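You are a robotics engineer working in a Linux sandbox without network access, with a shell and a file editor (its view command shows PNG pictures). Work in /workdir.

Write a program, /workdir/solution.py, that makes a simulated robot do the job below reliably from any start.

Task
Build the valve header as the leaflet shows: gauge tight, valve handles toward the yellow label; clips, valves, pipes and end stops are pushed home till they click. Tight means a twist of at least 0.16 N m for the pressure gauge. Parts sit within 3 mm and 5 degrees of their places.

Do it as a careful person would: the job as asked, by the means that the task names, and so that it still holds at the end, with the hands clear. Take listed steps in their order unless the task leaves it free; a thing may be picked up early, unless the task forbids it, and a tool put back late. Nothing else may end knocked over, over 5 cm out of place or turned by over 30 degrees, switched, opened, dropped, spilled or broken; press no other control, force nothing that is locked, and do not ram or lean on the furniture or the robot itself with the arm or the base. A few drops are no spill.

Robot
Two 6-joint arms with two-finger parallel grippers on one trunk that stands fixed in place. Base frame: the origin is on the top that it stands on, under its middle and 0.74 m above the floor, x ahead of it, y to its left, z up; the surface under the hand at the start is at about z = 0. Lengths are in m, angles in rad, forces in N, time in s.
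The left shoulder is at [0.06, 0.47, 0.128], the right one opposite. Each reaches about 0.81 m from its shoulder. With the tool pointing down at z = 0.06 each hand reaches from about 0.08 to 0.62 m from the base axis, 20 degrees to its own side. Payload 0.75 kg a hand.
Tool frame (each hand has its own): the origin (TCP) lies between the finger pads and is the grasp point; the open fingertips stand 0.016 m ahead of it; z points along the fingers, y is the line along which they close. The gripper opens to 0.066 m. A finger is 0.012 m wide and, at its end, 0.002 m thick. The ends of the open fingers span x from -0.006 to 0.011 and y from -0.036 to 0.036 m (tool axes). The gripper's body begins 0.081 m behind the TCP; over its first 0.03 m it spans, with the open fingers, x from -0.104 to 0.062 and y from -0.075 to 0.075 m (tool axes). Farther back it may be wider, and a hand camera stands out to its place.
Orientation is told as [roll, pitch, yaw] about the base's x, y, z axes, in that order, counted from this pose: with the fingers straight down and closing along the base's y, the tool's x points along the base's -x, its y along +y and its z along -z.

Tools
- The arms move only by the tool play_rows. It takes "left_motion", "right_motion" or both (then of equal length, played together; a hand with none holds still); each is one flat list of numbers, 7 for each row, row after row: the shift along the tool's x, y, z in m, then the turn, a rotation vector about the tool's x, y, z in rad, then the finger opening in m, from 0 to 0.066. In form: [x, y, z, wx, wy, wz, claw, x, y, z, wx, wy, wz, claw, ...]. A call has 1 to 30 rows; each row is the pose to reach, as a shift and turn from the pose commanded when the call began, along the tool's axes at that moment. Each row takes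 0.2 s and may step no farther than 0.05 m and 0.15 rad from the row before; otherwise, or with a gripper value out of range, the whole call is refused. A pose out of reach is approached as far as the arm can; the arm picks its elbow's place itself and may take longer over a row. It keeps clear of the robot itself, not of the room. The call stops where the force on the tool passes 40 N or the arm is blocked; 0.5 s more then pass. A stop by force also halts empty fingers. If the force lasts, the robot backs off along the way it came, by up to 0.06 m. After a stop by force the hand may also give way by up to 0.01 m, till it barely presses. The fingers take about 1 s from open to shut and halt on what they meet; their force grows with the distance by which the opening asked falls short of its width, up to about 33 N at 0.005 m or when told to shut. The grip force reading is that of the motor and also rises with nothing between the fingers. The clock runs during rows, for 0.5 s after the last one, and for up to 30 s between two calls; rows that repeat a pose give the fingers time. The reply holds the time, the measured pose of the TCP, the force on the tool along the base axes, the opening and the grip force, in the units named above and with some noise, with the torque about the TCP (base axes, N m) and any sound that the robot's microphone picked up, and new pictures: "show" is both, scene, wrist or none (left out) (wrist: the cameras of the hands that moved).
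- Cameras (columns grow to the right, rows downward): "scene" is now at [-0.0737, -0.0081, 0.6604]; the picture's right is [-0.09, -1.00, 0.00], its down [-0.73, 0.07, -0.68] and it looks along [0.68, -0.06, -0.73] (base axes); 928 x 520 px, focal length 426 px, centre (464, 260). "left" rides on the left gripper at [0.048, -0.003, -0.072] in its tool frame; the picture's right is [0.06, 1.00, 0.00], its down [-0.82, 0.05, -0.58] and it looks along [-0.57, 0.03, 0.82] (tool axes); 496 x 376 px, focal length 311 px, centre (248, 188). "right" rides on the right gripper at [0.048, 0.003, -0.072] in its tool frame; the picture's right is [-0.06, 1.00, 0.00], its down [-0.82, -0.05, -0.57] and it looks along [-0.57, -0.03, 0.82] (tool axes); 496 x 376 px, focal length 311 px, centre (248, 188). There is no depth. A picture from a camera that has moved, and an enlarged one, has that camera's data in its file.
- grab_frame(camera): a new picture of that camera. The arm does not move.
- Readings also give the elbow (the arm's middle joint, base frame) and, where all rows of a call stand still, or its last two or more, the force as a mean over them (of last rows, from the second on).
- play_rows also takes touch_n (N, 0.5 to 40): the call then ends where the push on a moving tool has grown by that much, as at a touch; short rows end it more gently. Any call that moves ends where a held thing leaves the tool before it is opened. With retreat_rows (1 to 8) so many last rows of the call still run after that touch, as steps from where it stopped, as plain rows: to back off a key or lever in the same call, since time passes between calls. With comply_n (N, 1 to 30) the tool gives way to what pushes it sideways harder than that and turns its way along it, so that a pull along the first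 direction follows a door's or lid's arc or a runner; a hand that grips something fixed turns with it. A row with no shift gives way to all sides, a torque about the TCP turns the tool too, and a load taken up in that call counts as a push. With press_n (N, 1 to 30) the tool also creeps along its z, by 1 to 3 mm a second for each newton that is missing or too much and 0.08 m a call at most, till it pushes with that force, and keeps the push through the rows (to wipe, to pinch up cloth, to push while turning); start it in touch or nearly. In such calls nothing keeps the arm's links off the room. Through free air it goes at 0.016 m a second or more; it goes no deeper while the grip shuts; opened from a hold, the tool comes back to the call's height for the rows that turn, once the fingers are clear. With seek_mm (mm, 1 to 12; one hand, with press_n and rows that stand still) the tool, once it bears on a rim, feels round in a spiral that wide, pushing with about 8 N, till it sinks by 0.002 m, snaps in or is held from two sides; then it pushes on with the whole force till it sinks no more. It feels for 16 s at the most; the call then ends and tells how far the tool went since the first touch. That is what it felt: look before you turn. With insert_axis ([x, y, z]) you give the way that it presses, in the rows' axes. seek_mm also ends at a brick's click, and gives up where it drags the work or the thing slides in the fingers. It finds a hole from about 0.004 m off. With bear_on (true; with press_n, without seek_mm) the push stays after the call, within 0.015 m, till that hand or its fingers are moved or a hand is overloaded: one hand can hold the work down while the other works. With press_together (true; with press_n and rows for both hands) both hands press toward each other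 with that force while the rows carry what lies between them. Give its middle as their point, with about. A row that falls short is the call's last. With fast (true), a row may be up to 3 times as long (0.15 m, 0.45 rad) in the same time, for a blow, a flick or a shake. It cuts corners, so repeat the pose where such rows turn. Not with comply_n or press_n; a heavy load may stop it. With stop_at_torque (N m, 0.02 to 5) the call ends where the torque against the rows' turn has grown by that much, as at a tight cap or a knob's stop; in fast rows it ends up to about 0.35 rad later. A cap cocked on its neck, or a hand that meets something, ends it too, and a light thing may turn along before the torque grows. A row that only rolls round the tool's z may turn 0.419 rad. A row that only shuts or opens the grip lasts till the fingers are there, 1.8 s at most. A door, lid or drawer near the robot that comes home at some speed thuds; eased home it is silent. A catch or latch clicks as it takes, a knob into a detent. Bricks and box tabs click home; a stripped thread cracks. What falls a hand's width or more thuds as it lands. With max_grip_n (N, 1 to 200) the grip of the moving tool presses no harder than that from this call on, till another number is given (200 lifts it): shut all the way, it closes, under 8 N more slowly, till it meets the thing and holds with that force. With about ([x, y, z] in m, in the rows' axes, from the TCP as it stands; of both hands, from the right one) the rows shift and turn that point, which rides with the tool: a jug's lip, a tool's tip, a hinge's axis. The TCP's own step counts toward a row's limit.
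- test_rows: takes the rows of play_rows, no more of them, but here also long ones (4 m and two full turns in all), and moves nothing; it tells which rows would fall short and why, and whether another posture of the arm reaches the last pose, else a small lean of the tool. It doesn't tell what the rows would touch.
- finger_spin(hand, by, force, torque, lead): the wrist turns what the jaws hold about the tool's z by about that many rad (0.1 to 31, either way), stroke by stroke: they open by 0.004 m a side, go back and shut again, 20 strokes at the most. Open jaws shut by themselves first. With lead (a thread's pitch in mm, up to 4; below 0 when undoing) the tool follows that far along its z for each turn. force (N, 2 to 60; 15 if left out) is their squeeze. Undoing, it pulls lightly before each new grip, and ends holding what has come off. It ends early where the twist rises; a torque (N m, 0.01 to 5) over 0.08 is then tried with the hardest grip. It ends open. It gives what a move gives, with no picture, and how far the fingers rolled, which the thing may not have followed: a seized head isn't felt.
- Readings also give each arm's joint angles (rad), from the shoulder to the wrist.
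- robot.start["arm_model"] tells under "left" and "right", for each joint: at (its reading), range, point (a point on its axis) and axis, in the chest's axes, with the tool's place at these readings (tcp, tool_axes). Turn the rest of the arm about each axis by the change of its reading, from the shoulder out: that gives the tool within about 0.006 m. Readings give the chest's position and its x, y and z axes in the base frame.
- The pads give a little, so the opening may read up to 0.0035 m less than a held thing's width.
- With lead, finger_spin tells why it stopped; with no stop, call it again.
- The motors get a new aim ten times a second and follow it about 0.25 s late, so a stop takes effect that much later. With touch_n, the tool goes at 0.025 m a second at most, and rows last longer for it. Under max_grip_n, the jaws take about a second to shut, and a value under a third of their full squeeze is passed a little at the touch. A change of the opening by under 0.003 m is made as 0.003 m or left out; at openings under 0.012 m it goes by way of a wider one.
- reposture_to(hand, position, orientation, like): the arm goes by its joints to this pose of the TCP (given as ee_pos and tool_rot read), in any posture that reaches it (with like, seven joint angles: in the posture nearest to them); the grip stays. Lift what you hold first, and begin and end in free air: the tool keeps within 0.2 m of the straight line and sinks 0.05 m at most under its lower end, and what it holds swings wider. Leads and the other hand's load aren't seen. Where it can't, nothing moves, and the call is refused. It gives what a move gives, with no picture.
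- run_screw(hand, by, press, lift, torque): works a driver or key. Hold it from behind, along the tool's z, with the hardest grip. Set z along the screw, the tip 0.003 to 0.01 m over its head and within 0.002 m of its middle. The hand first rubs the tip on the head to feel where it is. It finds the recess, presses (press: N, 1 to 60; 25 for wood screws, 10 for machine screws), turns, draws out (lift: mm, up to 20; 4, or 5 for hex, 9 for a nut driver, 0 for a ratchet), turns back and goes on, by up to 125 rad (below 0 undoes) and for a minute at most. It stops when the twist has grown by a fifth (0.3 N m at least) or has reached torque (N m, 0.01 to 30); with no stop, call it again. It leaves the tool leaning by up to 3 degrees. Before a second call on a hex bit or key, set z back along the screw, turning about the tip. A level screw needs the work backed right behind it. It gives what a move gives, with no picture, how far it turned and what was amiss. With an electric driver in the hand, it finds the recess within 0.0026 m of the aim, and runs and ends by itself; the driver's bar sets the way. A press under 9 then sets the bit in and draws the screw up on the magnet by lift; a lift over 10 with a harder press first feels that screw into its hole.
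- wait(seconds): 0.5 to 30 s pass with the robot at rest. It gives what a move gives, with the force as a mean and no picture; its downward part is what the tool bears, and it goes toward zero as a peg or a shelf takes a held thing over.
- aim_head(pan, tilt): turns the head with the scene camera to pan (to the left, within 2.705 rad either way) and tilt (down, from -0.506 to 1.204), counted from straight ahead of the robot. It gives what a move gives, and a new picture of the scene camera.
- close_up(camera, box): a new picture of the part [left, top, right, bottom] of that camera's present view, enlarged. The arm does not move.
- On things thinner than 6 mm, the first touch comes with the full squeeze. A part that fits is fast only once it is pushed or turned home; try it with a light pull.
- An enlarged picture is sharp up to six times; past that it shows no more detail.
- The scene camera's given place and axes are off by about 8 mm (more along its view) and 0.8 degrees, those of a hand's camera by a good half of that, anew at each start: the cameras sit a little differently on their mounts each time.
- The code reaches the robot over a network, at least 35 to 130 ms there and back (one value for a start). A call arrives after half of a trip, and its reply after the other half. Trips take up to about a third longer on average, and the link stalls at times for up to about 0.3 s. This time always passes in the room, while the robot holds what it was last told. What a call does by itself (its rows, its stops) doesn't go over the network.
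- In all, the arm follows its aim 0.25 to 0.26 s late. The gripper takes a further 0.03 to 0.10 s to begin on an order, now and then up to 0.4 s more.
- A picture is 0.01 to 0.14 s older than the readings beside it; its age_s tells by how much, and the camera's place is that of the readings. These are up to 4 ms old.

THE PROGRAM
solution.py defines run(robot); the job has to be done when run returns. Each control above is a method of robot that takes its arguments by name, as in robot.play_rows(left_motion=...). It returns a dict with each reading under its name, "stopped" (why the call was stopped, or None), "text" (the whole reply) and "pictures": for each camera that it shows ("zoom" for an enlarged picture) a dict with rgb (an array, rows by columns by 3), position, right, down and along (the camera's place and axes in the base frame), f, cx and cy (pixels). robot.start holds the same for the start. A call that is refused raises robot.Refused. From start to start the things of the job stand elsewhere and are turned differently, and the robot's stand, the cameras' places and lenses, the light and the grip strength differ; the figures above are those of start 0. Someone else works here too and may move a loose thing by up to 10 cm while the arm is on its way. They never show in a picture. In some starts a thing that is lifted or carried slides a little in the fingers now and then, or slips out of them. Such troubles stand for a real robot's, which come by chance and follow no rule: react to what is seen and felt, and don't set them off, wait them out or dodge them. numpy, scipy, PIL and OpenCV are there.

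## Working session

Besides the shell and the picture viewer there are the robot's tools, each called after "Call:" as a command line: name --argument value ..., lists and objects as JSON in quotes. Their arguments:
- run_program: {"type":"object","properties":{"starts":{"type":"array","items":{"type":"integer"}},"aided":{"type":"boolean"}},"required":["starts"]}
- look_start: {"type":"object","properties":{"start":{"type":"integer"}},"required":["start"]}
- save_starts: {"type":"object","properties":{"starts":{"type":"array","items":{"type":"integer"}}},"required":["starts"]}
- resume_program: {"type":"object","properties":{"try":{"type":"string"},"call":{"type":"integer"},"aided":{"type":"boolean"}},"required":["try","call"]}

Start 0 reads:
clock: 0.0
left_ee_pos: [0.3614, 0.2099, 0.2273]
left_tool_rot: [0.016, 0.017, -0.004]
left_force: [-0.4, 0.0, 0.1]
left_torque: [0.0, 0.02, -0.02]
left_width: 0.0661
left_finger_force: 0.1
left_joint angles: [0.712, 0.148, 0.0, 1.386, 0.0, 1.632, 0.707]
left_elbow: [0.138, 0.4031, 0.416]
right_ee_pos: [0.3348, -0.1072, 0.2276]
right_tool_rot: [-0.014, 0.011, 0.007]
right_force: [0.4, 0.8, -0.1]
right_torque: [-0.01, 0.03, -0.04]
right_width: 0.0661
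right_finger_force: 0.1
right_joint angles: [0.923, 0.36, 0.0, 1.08, 0.0, 1.721, 0.915]
right_elbow: [0.157, -0.342, 0.3882]
chest position: [-0.0001, 0.0002, 0.1281]
chest axes: [[1.0, 0.0, 0.0], [0.0, 1.0, 0.0], [0.0, 0.0, 1.0]]
head pan, tilt: [-0.093, 0.822]
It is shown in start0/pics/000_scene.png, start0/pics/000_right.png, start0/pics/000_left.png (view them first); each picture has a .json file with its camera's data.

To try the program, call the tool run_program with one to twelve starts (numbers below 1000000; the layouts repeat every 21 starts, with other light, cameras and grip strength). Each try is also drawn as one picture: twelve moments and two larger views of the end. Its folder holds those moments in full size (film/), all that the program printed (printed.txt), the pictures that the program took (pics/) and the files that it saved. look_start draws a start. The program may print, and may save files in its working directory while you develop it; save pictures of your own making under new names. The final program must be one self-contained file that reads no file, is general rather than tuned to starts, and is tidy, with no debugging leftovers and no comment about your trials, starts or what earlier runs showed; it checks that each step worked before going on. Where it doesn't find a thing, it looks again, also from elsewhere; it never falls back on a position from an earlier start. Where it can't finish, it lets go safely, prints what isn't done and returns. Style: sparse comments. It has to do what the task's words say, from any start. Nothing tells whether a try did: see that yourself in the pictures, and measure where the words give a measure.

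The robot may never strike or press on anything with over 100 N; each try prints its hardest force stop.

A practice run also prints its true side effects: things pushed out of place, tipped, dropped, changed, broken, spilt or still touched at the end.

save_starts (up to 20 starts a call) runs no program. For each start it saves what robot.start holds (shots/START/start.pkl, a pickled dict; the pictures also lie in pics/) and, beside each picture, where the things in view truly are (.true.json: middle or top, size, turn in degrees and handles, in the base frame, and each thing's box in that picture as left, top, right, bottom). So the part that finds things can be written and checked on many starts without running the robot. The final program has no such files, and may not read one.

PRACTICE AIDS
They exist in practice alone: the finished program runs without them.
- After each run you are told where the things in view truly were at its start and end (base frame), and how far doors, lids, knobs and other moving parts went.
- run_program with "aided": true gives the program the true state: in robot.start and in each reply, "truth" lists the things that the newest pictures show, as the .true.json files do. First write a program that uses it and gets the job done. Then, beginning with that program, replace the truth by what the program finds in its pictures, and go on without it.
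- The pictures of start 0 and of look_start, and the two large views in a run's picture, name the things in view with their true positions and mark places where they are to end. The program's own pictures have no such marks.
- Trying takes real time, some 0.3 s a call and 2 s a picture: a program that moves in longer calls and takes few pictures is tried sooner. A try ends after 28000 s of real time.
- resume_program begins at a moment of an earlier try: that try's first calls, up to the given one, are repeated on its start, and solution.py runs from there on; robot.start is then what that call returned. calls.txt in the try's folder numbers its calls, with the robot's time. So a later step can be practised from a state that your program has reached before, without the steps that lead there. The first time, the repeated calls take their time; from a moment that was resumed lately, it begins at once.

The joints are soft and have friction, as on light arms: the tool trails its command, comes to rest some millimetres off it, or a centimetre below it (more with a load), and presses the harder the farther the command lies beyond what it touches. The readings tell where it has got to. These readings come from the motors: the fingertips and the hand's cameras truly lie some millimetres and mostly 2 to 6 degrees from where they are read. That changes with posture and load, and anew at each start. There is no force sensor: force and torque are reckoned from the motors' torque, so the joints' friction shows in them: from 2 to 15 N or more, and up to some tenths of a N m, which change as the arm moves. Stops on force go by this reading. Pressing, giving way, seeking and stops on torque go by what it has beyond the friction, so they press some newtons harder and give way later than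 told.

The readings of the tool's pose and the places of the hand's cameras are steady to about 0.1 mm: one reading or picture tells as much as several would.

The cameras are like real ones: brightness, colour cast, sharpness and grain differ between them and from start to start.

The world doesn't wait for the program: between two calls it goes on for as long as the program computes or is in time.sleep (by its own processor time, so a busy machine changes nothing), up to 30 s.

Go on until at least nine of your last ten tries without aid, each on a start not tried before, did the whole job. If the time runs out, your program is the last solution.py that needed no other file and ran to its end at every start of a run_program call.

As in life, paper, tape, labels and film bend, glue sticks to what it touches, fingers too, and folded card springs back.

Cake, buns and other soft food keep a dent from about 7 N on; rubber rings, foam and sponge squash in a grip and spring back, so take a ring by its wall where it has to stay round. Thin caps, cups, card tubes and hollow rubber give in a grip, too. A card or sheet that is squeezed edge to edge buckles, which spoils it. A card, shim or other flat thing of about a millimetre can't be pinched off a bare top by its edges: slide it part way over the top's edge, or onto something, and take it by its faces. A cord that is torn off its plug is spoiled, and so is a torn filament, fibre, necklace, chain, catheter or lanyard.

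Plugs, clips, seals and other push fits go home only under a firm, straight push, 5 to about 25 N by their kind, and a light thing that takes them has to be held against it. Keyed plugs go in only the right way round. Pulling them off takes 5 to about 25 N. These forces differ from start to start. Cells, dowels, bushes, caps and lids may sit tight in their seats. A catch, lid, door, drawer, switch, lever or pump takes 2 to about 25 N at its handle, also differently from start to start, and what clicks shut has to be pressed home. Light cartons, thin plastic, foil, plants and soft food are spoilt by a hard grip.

```bash
cd /workdir; ls -laR . | head -50; cat start0/pics/*.json; nproc; free -g; python3 -c "import numpy, scipy, cv2, PIL; print(numpy.__version__, scipy.__version__, cv2.__version__, PIL.__version__)"; python3 --version
```

```text
.:
total 16
drwxr-xr-x  4 agent agent 4096 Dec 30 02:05 .
drwxr-xr-x 22 root  root  4096 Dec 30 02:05 ..
drwxr-xr-x  2 agent agent 4096 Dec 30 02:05 pics
drwxr-xr-x  3 agent agent 4096 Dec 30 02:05 start0

./pics:
total 8
drwxr-xr-x 2 agent agent 4096 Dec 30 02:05 .
drwxr-xr-x 4 agent agent 4096 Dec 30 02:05 ..

./start0:
total 12
drwxr-xr-x 3 agent agent 4096 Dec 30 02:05 .
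drwxr-xr-x 4 agent agent 4096 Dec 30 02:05 ..
drwxr-xr-x 2 agent agent 4096 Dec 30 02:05 pics

./start0/pics:
total 1252
drwxr-xr-x 2 agent agent   4096 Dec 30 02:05 .
drwxr-xr-x 3 agent agent   4096 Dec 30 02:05 ..
-rw-r--r-- 1 agent agent    198 Jan  1  1970 000_left.json
-rw-r--r-- 1 agent agent 284314 Jan  1  1970 000_left.png
-rw-r--r-- 1 agent agent    199 Jan  1  1970 000_right.json
-rw-r--r-- 1 agent agent 229692 Jan  1  1970 000_right.png
-rw-r--r-- 1 agent agent    200 Jan  1  1970 000_scene.json
-rw-r--r-- 1 agent agent 741213 Jan  1  1970 000_scene.png
{"position": [0.3157, 0.2064, 0.2995], "right": [-0.0554, 0.9983, 0.0145], "down": [0.8261, 0.0376, 0.5622], "along": [0.5607, 0.0432, -0.8269], "f": 311.2, "cx": 248.0, "cy": 188.0, "age_s": 0.032}{"position": [0.2878, -0.103, 0.2996], "right": [0.0522, 0.9985, -0.0166], "down": [0.8225, -0.0335, 0.5678], "along": [0.5663, -0.0433, -0.823], "f": 311.2, "cx": 248.0, "cy": 188.0, "age_s": 0.054}{"position": [-0.0737, -0.0081, 0.6604], "right": [-0.0928, -0.9957, 0.0], "down": [-0.7297, 0.068, -0.6804], "along": [0.6775, -0.0632, -0.7328], "f": 425.5, "cx": 464.0, "cy": 260.0, "age_s": 0.048}2
               total        used        free      shared  buff/cache   available
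Mem:               3           0           3           0           0           3
Swap:              0           0           0
2.3.5 1.16.1 4.12.0 12.3.0
Python 3.13.15
```

View /workdir/start0/pics/000_scene.png

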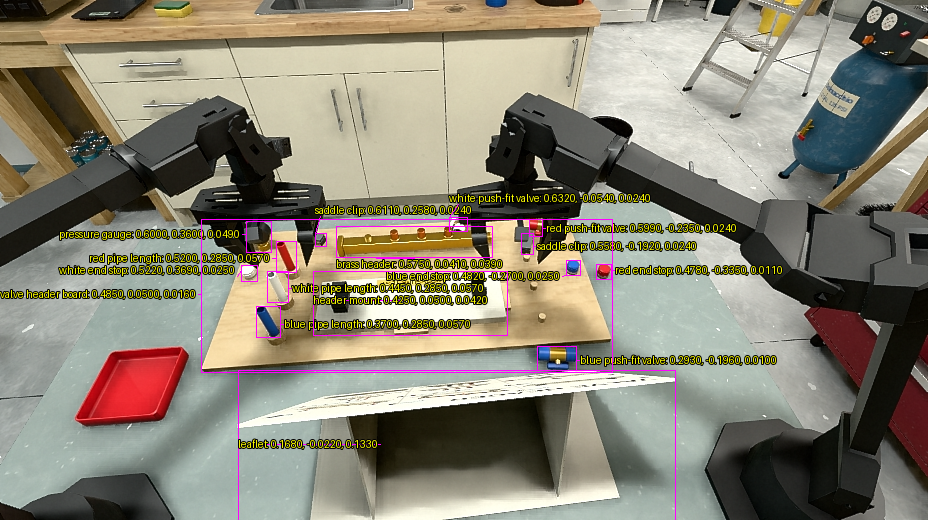

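View /workdir/start0/pics/000_right.png

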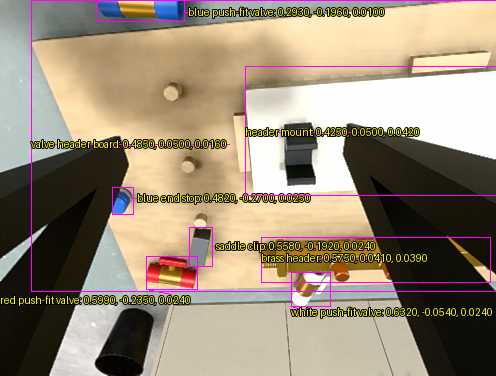

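View /workdir/start0/pics/000_left.png

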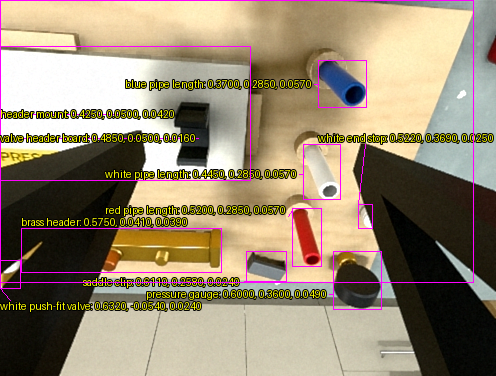

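Call:
save_starts --starts '[0,1,2,3,4,5,6,7,8,9,10,11,12,13,14,15,16,17,18,19]'

```text
shots/0: start.pkl, pics/000_scene.true.json, pics/000_right.true.json, pics/000_left.true.json
shots/1: start.pkl, pics/000_scene.true.json, pics/000_right.true.json, pics/000_left.true.json
shots/2: start.pkl, pics/000_scene.true.json, pics/000_right.true.json, pics/000_left.true.json
shots/3: start.pkl, pics/000_scene.true.json, pics/000_right.true.json, pics/000_left.true.json
shots/4: start.pkl, pics/000_scene.true.json, pics/000_right.true.json, pics/000_left.true.json
shots/5: start.pkl, pics/000_scene.true.json, pics/000_right.true.json, pics/000_left.true.json
shots/6: start.pkl, pics/000_scene.true.json, pics/000_right.true.json, pics/000_left.true.json
shots/7: start.pkl, pics/000_scene.true.json, pics/000_right.true.json, pics/000_left.true.json
shots/8: start.pkl, pics/000_scene.true.json, pics/000_right.true.json, pics/000_left.true.json
shots/9: start.pkl, pics/000_scene.true.json, pics/000_right.true.json, pics/000_left.true.json
shots/10: start.pkl, pics/000_scene.true.json, pics/000_right.true.json, pics/000_left.true.json
shots/11: start.pkl, pics/000_scene.true.json, pics/000_right.true.json, pics/000_left.true.json
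shots/12: start.pkl, pics/000_scene.true.json, pics/000_right.true.json, pics/000_left.true.json
shots/13: start.pkl, pics/000_scene.true.json, pics/000_right.true.json, pics/000_left.true.json
shots/14: start.pkl, pics/000_scene.true.json, pics/000_right.true.json, pics/000_left.true.json
shots/15: start.pkl, pics/000_scene.true.json, pics/000_right.true.json, pics/000_left.true.json
shots/16: start.pkl, pics/000_scene.true.json, pics/000_right.true.json, pics/000_left.true.json
shots/17: start.pkl, pics/000_scene.true.json, pics/000_right.true.json, pics/000_left.true.json
shots/18: start.pkl, pics/000_scene.true.json, pics/000_right.true.json, pics/000_left.true.json
shots/19: start.pkl, pics/000_scene.true.json, pics/000_right.true.json, pics/000_left.true.json
```

Call:
look_start --start 1

```text
clock: 0.0
left_ee_pos: [0.3573, 0.6784, 0.2176]
left_tool_rot: [-0.014, 0.023, 0.005]
left_force: [0.6, -1.1, -0.1]
left_torque: [0.03, 0.02, 0.01]
left_width: 0.066
left_finger_force: 0.0
left_joint angles: [-0.609, 0.03, 0.0, 1.571, -0.002, 1.569, -0.606]
left_elbow: [0.1159, 0.5089, 0.426]
right_ee_pos: [0.3565, -0.2168, 0.2281]
right_tool_rot: [-0.014, 0.016, 0.003]
right_force: [0.5, 0.4, -0.5]
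right_torque: [0.02, 0.0, 0.0]
right_width: 0.066
right_finger_force: 0.1
right_joint angles: [0.707, 0.119, 0.0, 1.422, 0.0, 1.623, 0.703]
right_elbow: [0.1321, -0.409, 0.419]
chest position: [-0.0001, -0.0, 0.1279]
chest axes: [[1.0, 0.0, 0.0], [0.0, 1.0, 0.0], [0.0, 0.0, 1.0]]
head pan, tilt: [0.075, 1.004]
pictures: runs/002_start1/pics/000_scene.png, runs/002_start1/pics/000_right.png, runs/002_start1/pics/000_left.png
```

View /workdir/runs/002_start1/pics/000_scene.png

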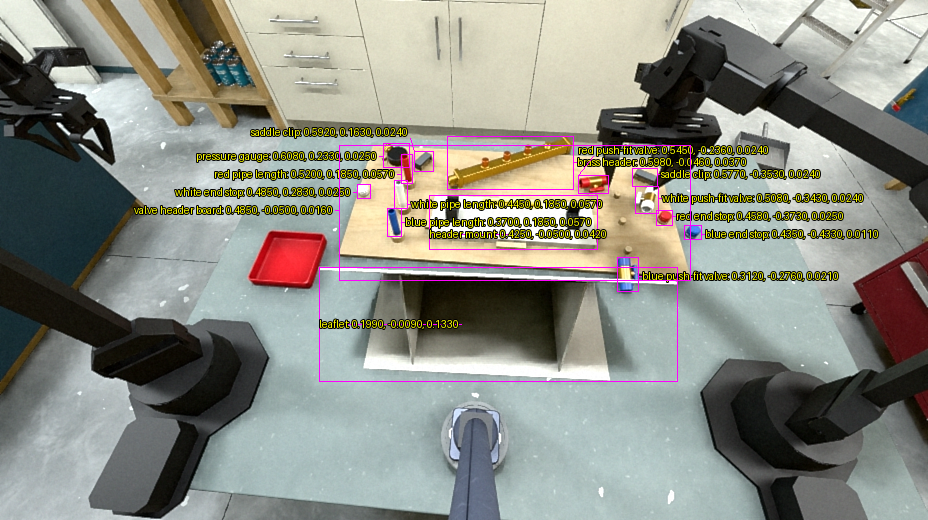

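```bash
cd /workdir; cat shots/0/pics/000_scene.true.json; ls shots/0 shots/0/pics; python3 -c "
import pickle
d=pickle.load(open('shots/0/start.pkl','rb'))
for k,v in d.items():
    if k=='pictures':
        for c,p in v.items(): print(c,{a:(b if a!='rgb' else b.shape) for a,b in p.items()})
    else: print(k,':',v)
"
```

```text
{"time_s": 0.0, "things": [{"name": "brass header", "centre": [0.575, 0.041, 0.039], "size": [0.318, 0.032, 0.049], "yaw": 90.0, "tilt": 0, "foot_top_z": [0.014, 0.063], "box": [336, 226, 492, 257]}, {"name": "saddle clip", "centre": [0.558, -0.192, 0.024], "size": [0.02, 0.046, 0.019], "yaw": -107.0, "tilt": 0, "foot_top_z": [0.014, 0.033], "box": [521, 233, 533, 254]}, {"name": "saddle clip", "centre": [0.611, 0.258, 0.024], "size": [0.02, 0.046, 0.019], "yaw": -19.0, "tilt": 0, "foot_top_z": [0.014, 0.033], "box": [315, 233, 326, 246]}, {"name": "pressure gauge", "centre": [0.6, 0.36, 0.049], "size": [0.05, 0.023, 0.07], "yaw": 90.0, "tilt": 0, "foot_top_z": [0.014, 0.084], "box": [246, 221, 271, 252]}, {"name": "red push-fit valve", "centre": [0.599, -0.235, 0.024], "size": [0.024, 0.038, 0.062], "yaw": 164.0, "tilt": 90, "foot_top_z": [0.007, 0.04], "box": [529, 219, 542, 236]}, {"name": "white push-fit valve", "centre": [0.632, -0.054, 0.024], "size": [0.024, 0.038, 0.062], "yaw": 69.0, "tilt": 90, "foot_top_z": [0.007, 0.04], "box": [449, 217, 467, 231]}, {"name": "blue push-fit valve", "centre": [0.293, -0.196, 0.01], "size": [0.024, 0.038, 0.062], "yaw": 173.0, "tilt": 90, "foot_top_z": [-0.007, 0.026], "box": [537, 346, 576, 370]}, {"name": "red pipe length", "centre": [0.52, 0.285, 0.057], "size": [0.016, 0.016, 0.085], "yaw": 90.0, "tilt": 0, "foot_top_z": [0.014, 0.099], "box": [276, 241, 296, 272]}, {"name": "white pipe length",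 "centre": [0.445, 0.285, 0.057], "size": [0.016, 0.016, 0.085], "yaw": 90.0, "tilt": 0, "foot_top_z": [0.014, 0.099], "box": [267, 271, 288, 302]}, {"name": "blue pipe length", "centre": [0.37, 0.285, 0.057], "size": [0.016, 0.016, 0.085], "yaw": 90.0, "tilt": 0, "foot_top_z": [0.014, 0.099], "box": [256, 306, 280, 337]}, {"name": "red end stop", "centre": [0.478, -0.335, 0.011], "size": [0.024, 0.024, 0.022], "yaw": 102.0, "tilt": 0, "foot_top_z": [0.0, 0.022], "box": [596, 264, 611, 279]}, {"name": "white end stop", "centre": [0.522, 0.369, 0.025], "size": [0.024, 0.024, 0.022], "yaw": 15.0, "tilt": 0, "foot_top_z": [0.014, 0.036], "box": [241, 265, 257, 281]}, {"name": "blue end stop", "centre": [0.482, -0.27, 0.025], "size": [0.024, 0.024, 0.022], "yaw": -21.0, "tilt": 0, "foot_top_z": [0.014, 0.036], "box": [566, 260, 580, 275]}, {"name": "leaflet", "centre": [0.168, -0.022, 0.133], "size": [0.42, 0.193, 0.265], "yaw": 92.0, "tilt": 0, "foot_top_z": [0.0, 0.265], "box": [238, 370, 675, 520]}, {"name": "header mount", "centre": [0.425, 0.05, 0.042], "size": [0.34, 0.11, 0.056], "yaw": 90.0, "tilt": 0, "foot_top_z": [0.014, 0.07], "box": [313, 271, 507, 335]}, {"name": "valve header board", "centre": [0.485, 0.05, 0.016], "size": [0.7, 0.33, 0.032], "yaw": 90.0, "tilt": 0, "foot_top_z": [0.0, 0.032], "box": [201, 219, 612, 372]}]}shots/0:
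pics
start.pkl

shots/0/pics:
000_left.json
000_left.png
000_left.true.json
000_right.json
000_right.png
000_right.true.json
000_scene.json
000_scene.png
000_scene.true.json
stopped : None
text : clock: 0.0
left_ee_pos: [0.3614, 0.2099, 0.2273]
left_tool_rot: [0.016, 0.017, -0.004]
left_force: [-0.4, 0.0, 0.1]
left_torque: [0.0, 0.02, -0.02]
left_width: 0.0661
left_finger_force: 0.1
left_joint angles: [0.712, 0.148, 0.0, 1.386, 0.0, 1.632, 0.707]
left_elbow: [0.138, 0.4031, 0.416]
right_ee_pos: [0.3348, -0.1072, 0.2276]
right_tool_rot: [-0.014, 0.011, 0.007]
right_force: [0.4, 0.8, -0.1]
right_torque: [-0.01, 0.03, -0.04]
right_width: 0.0661
right_finger_force: 0.1
right_joint angles: [0.923, 0.36, 0.0, 1.08, 0.0, 1.721, 0.915]
right_elbow: [0.157, -0.342, 0.3882]
chest position: [-0.0001, 0.0002, 0.1281]
chest axes: [[1.0, 0.0, 0.0], [0.0, 1.0, 0.0], [0.0, 0.0, 1.0]]
head pan, tilt: [-0.093, 0.822]
clock : 0.0
left_ee_pos : [0.3614, 0.2099, 0.2273]
left_tool_rot : [0.016, 0.017, -0.004]
left_force : [-0.4, 0.0, 0.1]
left_torque : [0.0, 0.02, -0.02]
left_width : 0.0661
left_finger_force : 0.1
left_joint angles : [0.712, 0.148, 0.0, 1.386, 0.0, 1.632, 0.707]
left_elbow : [0.138, 0.4031, 0.416]
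right_ee_pos : [0.3348, -0.1072, 0.2276]
right_tool_rot : [-0.014, 0.011, 0.007]
right_force : [0.4, 0.8, -0.1]
right_torque : [-0.01, 0.03, -0.04]
right_width : 0.0661
right_finger_force : 0.1
right_joint angles : [0.923, 0.36, 0.0, 1.08, 0.0, 1.721, 0.915]
right_elbow : [0.157, -0.342, 0.3882]
chest position : [-0.0001, 0.0002, 0.1281]
chest axes : [[1.0, 0.0, 0.0], [0.0, 1.0, 0.0], [0.0, 0.0, 1.0]]
head pan, tilt : [-0.093, 0.822]
scene {'position': array([-0.0737, -0.0081,  0.6604]), 'right': array([-0.0928, -0.9957,  0.    ]), 'down': array([-0.7297,  0.068 , -0.6804]), 'along': array([ 0.6775, -0.0632, -0.7328]), 'f': 425.5, 'cx': 464.0, 'cy': 260.0, 'age_s': 0.048, 'rgb': (520, 928, 3)}
right {'position': array([ 0.2878, -0.103 ,  0.2996]), 'right': array([ 0.0522,  0.9985, -0.0166]), 'down': array([ 0.8225, -0.0335,  0.5678]), 'along': array([ 0.5663, -0.0433, -0.823 ]), 'f': 311.2, 'cx': 248.0, 'cy': 188.0, 'age_s': 0.054, 'rgb': (376, 496, 3)}
left {'position': array([0.3157, 0.2064, 0.2995]), 'right': array([-0.0554,  0.9983,  0.0145]), 'down': array([0.8261, 0.0376, 0.5622]), 'along': array([ 0.5607,  0.0432, -0.8269]), 'f': 311.2, 'cx': 248.0, 'cy': 188.0, 'age_s': 0.032, 'rgb': (376, 496, 3)}
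arm_model : {'left': {'at': [0.71209, 0.14818, 0.0, 1.38544, 0.0, 1.63188, 0.70703], 'range': [[-3.05433, 3.05433], [-1.81514, 1.22173], [0.0, 0.0], [0.03491, 3.10669], [-3.05433, 3.05433], [-1.8326, 2.19911], [-3.05433, 3.05433]], 'point': [[0.06, 0.47, -0.048], [0.06, 0.47, 0.0], [0.06, 0.47, 0.0], [0.1381, 0.4026, 0.288], [0.2894, 0.272, 0.2954], [0.365, 0.2067, 0.2992], [0.3632, 0.2083, 0.1944]], 'axis': [[0.0, 0.0, -1.0], [0.6534, 0.757, 0.0], [0.0, 0.0, 0.0], [0.6534, 0.757, 0.0], [-0.7565, 0.653, -0.0373], [0.6534, 0.757, 0.0001], [0.0179, -0.0155, 0.9997]], 'slides': [False, False, False, False, False, False, False], 'tcp': [0.3615, 0.2098, 0.0995], 'tool_axes': [[-0.9998, 0.0042, 0.0172], [0.0044, 0.9999, 0.0154], [-0.0171, 0.0155, -0.9997]]}, 'right': {'at': [0.92276, 0.35884, 0.0, 1.08106, 0.00017, 1.72002, 0.91455], 'range': [[-3.05433, 3.05433], [-1.81514, 1.22173], [0.0, 0.0], [0.03491, 3.10669], [-3.05433, 3.05433], [-1.8326, 2.19911], [-3.05433, 3.05433]], 'point': [[0.06, -0.47, -0.048], [0.06, -0.47, 0.0], [0.06, -0.47, 0.0], [0.1573, -0.3415, 0.26], [0.2769, -0.1834, 0.2861], [0.3368, -0.1044, 0.2992], [0.3356, -0.1059, 0.1944]], 'axis': [[0.0, 0.0, 1.0], [-0.7973, 0.6036, 0.0], [0.0, 0.0, 0.0], [-0.7973, 0.6036, 0.0], [0.5984, 0.7905, 0.1305], [-0.7973, 0.6036, 0.0002], [-0.0113, -0.0145, -0.9998]], 'slides': [False, False, False, False, False, False, False], 'tcp': [0.3346, -0.1073, 0.0995], 'tool_axes': [[-0.9999, -0.0074, 0.0106], [-0.0075, 0.9999, -0.0144], [-0.0105, -0.0145, -0.9998]]}}
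```

```bash
cd /workdir; mkdir -p dev view; cat > dev/mont.py <<'E'
import sys, cv2, numpy as np
def mont(files,out,cols,scale=1.0,crop=None,labels=None):
    ims=[]
    for i,f in enumerate(files):
        im=cv2.imread(f) if isinstance(f,str) else f.copy()
        if crop: im=im[crop[1]:crop[3],crop[0]:crop[2]]
        im=cv2.resize(im,None,fx=scale,fy=scale,interpolation=cv2.INTER_AREA if scale<1 else cv2.INTER_CUBIC)
        t=labels[i] if labels else (f[-22:] if isinstance(f,str) else str(i))
        cv2.putText(im,t,(3,14),0,0.45,(0,0,0),3); cv2.putText(im,t,(3,14),0,0.45,(0,255,255),1)
        ims.append(im)
    h=max(i.shape[0] for i in ims); w=max(i.shape[1] for i in ims)
    rows=(len(ims)+cols-1)//cols
    M=np.zeros((rows*h,cols*w,3),np.uint8)
    for k,im in enumerate(ims):
        M[k//cols*h:k//cols*h+im.shape[0],k%cols*w:k%cols*w+im.shape[1]]=im
    cv2.imwrite(out,M)
if __name__=='__main__':
    mont(sys.argv[4:],sys.argv[1],int(sys.argv[2]),float(sys.argv[3]))
E
python3 dev/mont.py view/a.png 3 0.66 shots/{2..13}/pics/000_scene.png
python3 - <<'E'
import json
for s in range(20):
    d=json.load(open(f'/workdir/shots/{s}/pics/000_scene.true.json'))
    seen={}
    for c in ['scene','left','right']:
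        for t in json.load(open(f'/workdir/shots/{s}/pics/000_{c}.true.json'))['things']:
            seen[(t['name'],tuple(t['centre']))]=t
    if s<8:
      print('---',s,len(seen))
      for t in seen.values(): print('  ',t['name'],t['centre'],t['yaw'],t['tilt'],t['size'] if s==1 else '')
E
```

```text
--- 0 16
   brass header [0.575, 0.041, 0.039] 90.0 0 
   saddle clip [0.558, -0.192, 0.024] -107.0 0 
   saddle clip [0.611, 0.258, 0.024] -19.0 0 
   pressure gauge [0.6, 0.36, 0.049] 90.0 0 
   red push-fit valve [0.599, -0.235, 0.024] 164.0 90 
   white push-fit valve [0.632, -0.054, 0.024] 69.0 90 
   blue push-fit valve [0.293, -0.196, 0.01] 173.0 90 
   red pipe length [0.52, 0.285, 0.057] 90.0 0 
   white pipe length [0.445, 0.285, 0.057] 90.0 0 
   blue pipe length [0.37, 0.285, 0.057] 90.0 0 
   red end stop [0.478, -0.335, 0.011] 102.0 0 
   white end stop [0.522, 0.369, 0.025] 15.0 0 
   blue end stop [0.482, -0.27, 0.025] -21.0 0 
   leaflet [0.168, -0.022, 0.133] 92.0 0 
   header mount [0.425, 0.05, 0.042] 90.0 0 
   valve header board [0.485, 0.05, 0.016] 90.0 0 
--- 1 16
   brass header [0.598, -0.046, 0.037] -62.0 1 [0.318, 0.032, 0.049]
   saddle clip [0.577, -0.353, 0.024] -30.0 0 [0.02, 0.046, 0.019]
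   saddle clip [0.592, 0.163, 0.024] -121.0 0 [0.02, 0.046, 0.019]
   pressure gauge [0.608, 0.233, 0.025] -43.0 91 [0.05, 0.023, 0.07]
   red push-fit valve [0.545, -0.236, 0.024] -165.0 90 [0.024, 0.038, 0.062]
   white push-fit valve [0.508, -0.343, 0.024] 70.0 90 [0.024, 0.038, 0.062]
   blue push-fit valve [0.312, -0.276, 0.021] -145.0 111 [0.024, 0.038, 0.062]
   red pipe length [0.52, 0.185, 0.057] 90.0 0 [0.016, 0.016, 0.085]
   white pipe length [0.445, 0.185, 0.057] 90.0 0 [0.016, 0.016, 0.085]
   blue pipe length [0.37, 0.185, 0.057] 90.0 0 [0.016, 0.016, 0.085]
   red end stop [0.458, -0.373, 0.025] -87.0 0 [0.024, 0.024, 0.022]
   white end stop [0.485, 0.283, 0.025] 134.0 0 [0.024, 0.024, 0.022]
   blue end stop [0.435, -0.433, 0.011] 125.0 0 [0.024, 0.024, 0.022]
   header mount [0.425, -0.05, 0.042] 90.0 0 [0.34, 0.11, 0.056]
   leaflet [0.199, -0.009, 0.133] 92.0 0 [0.42, 0.193, 0.265]
   valve header board [0.485, -0.05, 0.016] 90.0 0 [0.7, 0.33, 0.032]
--- 2 16
   brass header [0.575, 0.041, 0.039] 90.0 0 
   saddle clip [0.496, -0.232, 0.024] 131.0 0 
   saddle clip [0.64, 0.295, 0.016] 89.0 19 
   pressure gauge [0.354, 0.359, 0.025] 148.0 91 
   red push-fit valve [0.527, -0.185, 0.045] 90.0 0 
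   white push-fit valve [0.472, -0.169, 0.024] 178.0 90 
   blue push-fit valve [0.386, -0.212, 0.024] -52.0 90 
   red pipe length [0.52, 0.285, 0.057] 90.0 0 
   white pipe length [0.445, 0.285, 0.057] 90.0 0 
   blue pipe length [0.37, 0.285, 0.057] 90.0 0 
   red end stop [0.672, -0.035, 0.011] -67.0 0 
   white end stop [0.479, 0.416, 0.011] -64.0 0 
   blue end stop [0.391, -0.297, 0.025] 128.0 0 
   leaflet [0.186, 0.146, 0.133] 88.0 0 
   header mount [0.425, 0.05, 0.042] 90.0 0 
   valve header board [0.485, 0.05, 0.016] 90.0 0 
--- 3 16
   brass header [0.602, -0.031, 0.039] -97.0 0 
   saddle clip [0.505, -0.343, 0.024] 177.0 0 
   saddle clip [0.552, 0.254, 0.024] 165.0 0 
   pressure gauge [0.58, 0.166, 0.025] -101.0 91 
   red push-fit valve [0.462, -0.308, 0.024] -64.0 90 
   white push-fit valve [0.594, -0.325, 0.024] 47.0 90 
   blue push-fit valve [0.306, -0.13, 0.019] 148.0 71 
   red pipe length [0.52, 0.185, 0.057] 90.0 0 
   white pipe length [0.445, 0.185, 0.057] 90.0 0 
   blue pipe length [0.37, 0.185, 0.057] 90.0 0 
   red end stop [0.395, -0.444, 0.011] 89.0 0 
   white end stop [0.528, 0.355, 0.011] -92.0 0 
   blue end stop [0.665, -0.264, 0.012] 93.0 90 
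   leaflet [0.176, -0.058, 0.133] 87.0 0 
   header mount [0.425, -0.05, 0.042] 90.0 0 
   valve header board [0.485, -0.05, 0.016] 90.0 0 
--- 4 16
   brass header [0.575, 0.041, 0.039] 90.0 0 
   saddle clip [0.639, -0.181, 0.016] -70.0 18 
   saddle clip [0.563, 0.321, 0.024] -178.0 0 
   pressure gauge [0.519, 0.201, 0.025] -136.0 91 
   red push-fit valve [0.632, -0.005, 0.024] -43.0 90 
   white push-fit valve [0.499, -0.244, 0.024] -42.0 90 
   blue push-fit valve [0.328, 0.11, 0.023] -179.0 90 
   red pipe length [0.52, 0.285, 0.057] 90.0 0 
   white pipe length [0.445, 0.285, 0.057] 90.0 0 
   blue pipe length [0.37, 0.285, 0.057] 90.0 0 
   red end stop [0.642, -0.252, 0.025] -25.0 0 
   white end stop [0.41, 0.282, 0.025] 90.0 0 
   blue end stop [0.497, -0.322, 0.012] 179.0 90 
   leaflet [0.167, 0.143, 0.133] 93.0 0 
   header mount [0.425, 0.05, 0.042] 90.0 0 
   valve header board [0.485, 0.05, 0.016] 90.0 0 
--- 5 16
   brass header [0.575, 0.041, 0.039] 90.0 0 
   saddle clip [0.502, -0.154, 0.024] -70.0 0 
   saddle clip [0.595, 0.316, 0.024] 104.0 0 
   pressure gauge [0.628, 0.165, 0.025] -95.0 90 
   red push-fit valve [0.528, -0.098, 0.024] -52.0 90 
   white push-fit valve [0.522, -0.226, 0.024] -173.0 90 
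   blue push-fit valve [0.332, -0.124, 0.023] -179.0 90 
   red pipe length [0.52, 0.285, 0.057] 90.0 0 
   white pipe length [0.445, 0.285, 0.057] 90.0 0 
   blue pipe length [0.37, 0.285, 0.057] 90.0 0 
   red end stop [0.39, -0.35, 0.011] 122.0 180 
   white end stop [0.491, 0.331, 0.025] 103.0 0 
   blue end stop [0.641, -0.268, 0.025] 21.0 0 
   leaflet [0.203, 0.12, 0.133] 90.0 0 
   header mount [0.425, 0.05, 0.042] 90.0 0 
   valve header board [0.485, 0.05, 0.016] 90.0 0 
--- 6 16
   brass header [0.612, -0.021, 0.039] -71.0 0 
   saddle clip [0.48, -0.338, 0.024] -6.0 0 
   saddle clip [0.369, 0.25, 0.024] -40.0 0 
   pressure gauge [0.579, 0.245, 0.025] -124.0 91 
   red push-fit valve [0.64, -0.354, 0.024] 6.0 90 
   white push-fit valve [0.436, -0.314, 0.024] 103.0 90 
   blue push-fit valve [0.309, -0.241, 0.02] 142.0 71 
   red pipe length [0.52, 0.185, 0.057] 90.0 0 
   white pipe length [0.445, 0.185, 0.057] 90.0 0 
   blue pipe length [0.37, 0.185, 0.057] 90.0 0 
   white end stop [0.53, 0.337, 0.011] 172.0 0 
   blue end stop [0.357, -0.426, 0.011] 57.0 0 
   header mount [0.425, -0.05, 0.042] 90.0 0 
   leaflet [0.166, -0.066, 0.133] 91.0 0 
   valve header board [0.485, -0.05, 0.016] 90.0 0 
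   scrap tray [0.3, 0.395, 0.013] 90.0 0 
--- 7 16
   brass header [0.575, 0.041, 0.039] 90.0 0 
   saddle clip [0.631, 0.023, 0.024] -148.0 0 
   saddle clip [0.542, 0.342, 0.024] -68.0 0 
   pressure gauge [0.6, 0.36, 0.049] 90.0 0 
   red push-fit valve [0.522, -0.081, 0.024] 134.0 90 
   white push-fit valve [0.462, -0.255, 0.024] -157.0 90 
   blue push-fit valve [0.329, -0.136, 0.024] -170.0 90 
   red pipe length [0.52, 0.285, 0.057] 90.0 0 
   white pipe length [0.445, 0.285, 0.057] 90.0 0 
   blue pipe length [0.37, 0.285, 0.057] 90.0 0 
   red end stop [0.368, -0.379, 0.012] 167.0 90 
   white end stop [0.47, 0.389, 0.025] -104.0 0 
   blue end stop [0.344, -0.357, 0.011] -168.0 0 
   leaflet [0.19, 0.029, 0.133] 89.0 0 
   header mount [0.425, 0.05, 0.042] 90.0 0 
   valve header board [0.485, 0.05, 0.016] 90.0 0 
```

View /workdir/view/a.png

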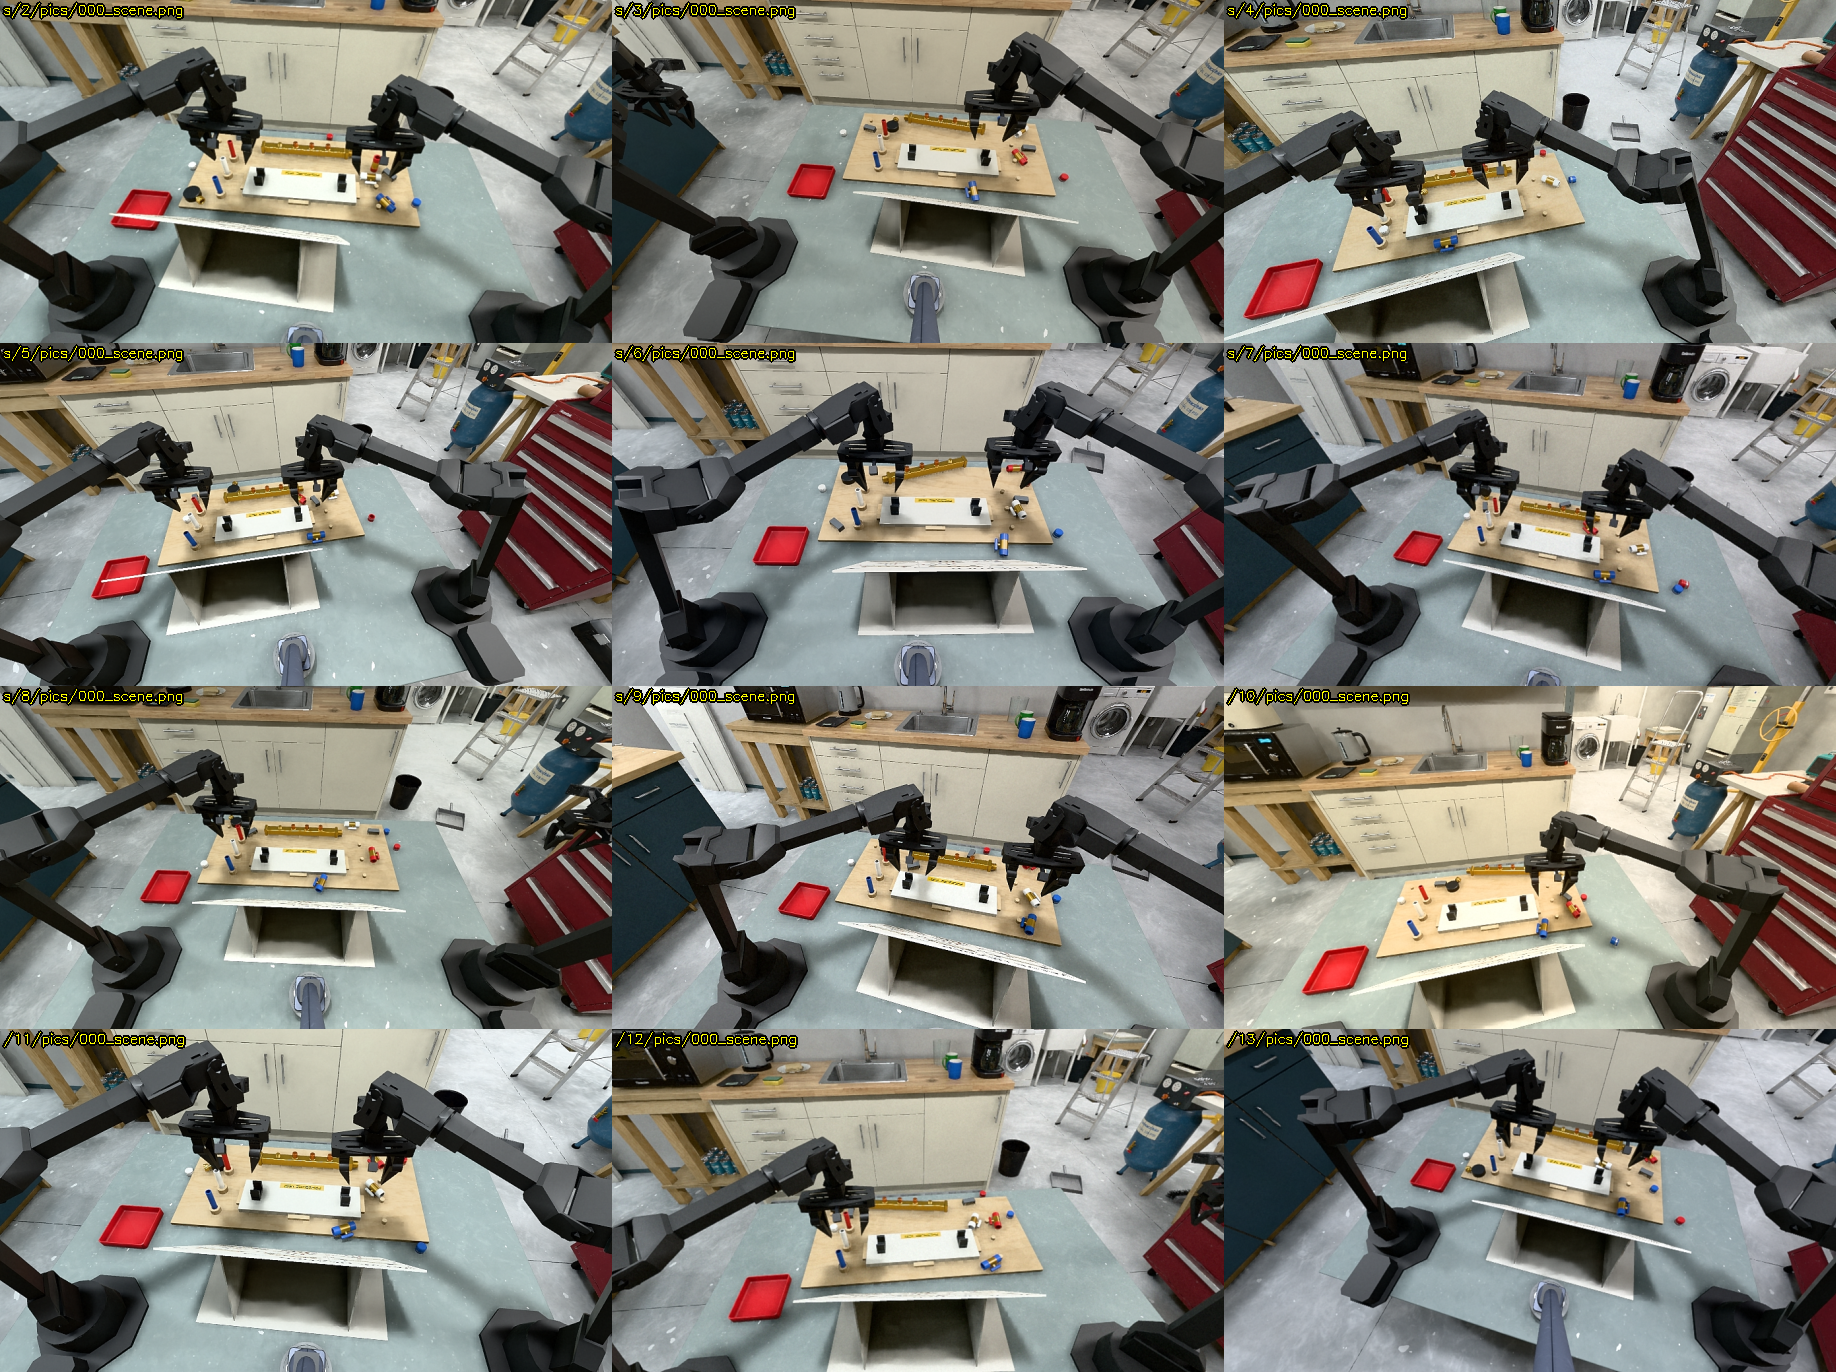

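Call:
save_starts --starts '[20,21,22,23,24,25,26,27,28,29,30,31,32,33,34,35,36,37,38,39]'

```text
shots/20: start.pkl, pics/000_scene.true.json, pics/000_right.true.json, pics/000_left.true.json
shots/21: start.pkl, pics/000_scene.true.json, pics/000_right.true.json, pics/000_left.true.json
shots/22: start.pkl, pics/000_scene.true.json, pics/000_right.true.json, pics/000_left.true.json
shots/23: start.pkl, pics/000_scene.true.json, pics/000_right.true.json, pics/000_left.true.json
shots/24: start.pkl, pics/000_scene.true.json, pics/000_right.true.json, pics/000_left.true.json
shots/25: start.pkl, pics/000_scene.true.json, pics/000_right.true.json, pics/000_left.true.json
shots/26: start.pkl, pics/000_scene.true.json, pics/000_right.true.json, pics/000_left.true.json
shots/27: start.pkl, pics/000_scene.true.json, pics/000_right.true.json, pics/000_left.true.json
shots/28: start.pkl, pics/000_scene.true.json, pics/000_right.true.json, pics/000_left.true.json
shots/29: start.pkl, pics/000_scene.true.json, pics/000_right.true.json, pics/000_left.true.json
shots/30: start.pkl, pics/000_scene.true.json, pics/000_right.true.json, pics/000_left.true.json
shots/31: start.pkl, pics/000_scene.true.json, pics/000_right.true.json, pics/000_left.true.json
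shots/32: start.pkl, pics/000_scene.true.json, pics/000_right.true.json, pics/000_left.true.json
shots/33: start.pkl, pics/000_scene.true.json, pics/000_right.true.json, pics/000_left.true.json
shots/34: start.pkl, pics/000_scene.true.json, pics/000_right.true.json, pics/000_left.true.json
shots/35: start.pkl, pics/000_scene.true.json, pics/000_right.true.json, pics/000_left.true.json
shots/36: start.pkl, pics/000_scene.true.json, pics/000_right.true.json, pics/000_left.true.json
shots/37: start.pkl, pics/000_scene.true.json, pics/000_right.true.json, pics/000_left.true.json
shots/38: start.pkl, pics/000_scene.true.json, pics/000_right.true.json, pics/000_left.true.json
shots/39: start.pkl, pics/000_scene.true.json, pics/000_right.true.json, pics/000_left.true.json
```

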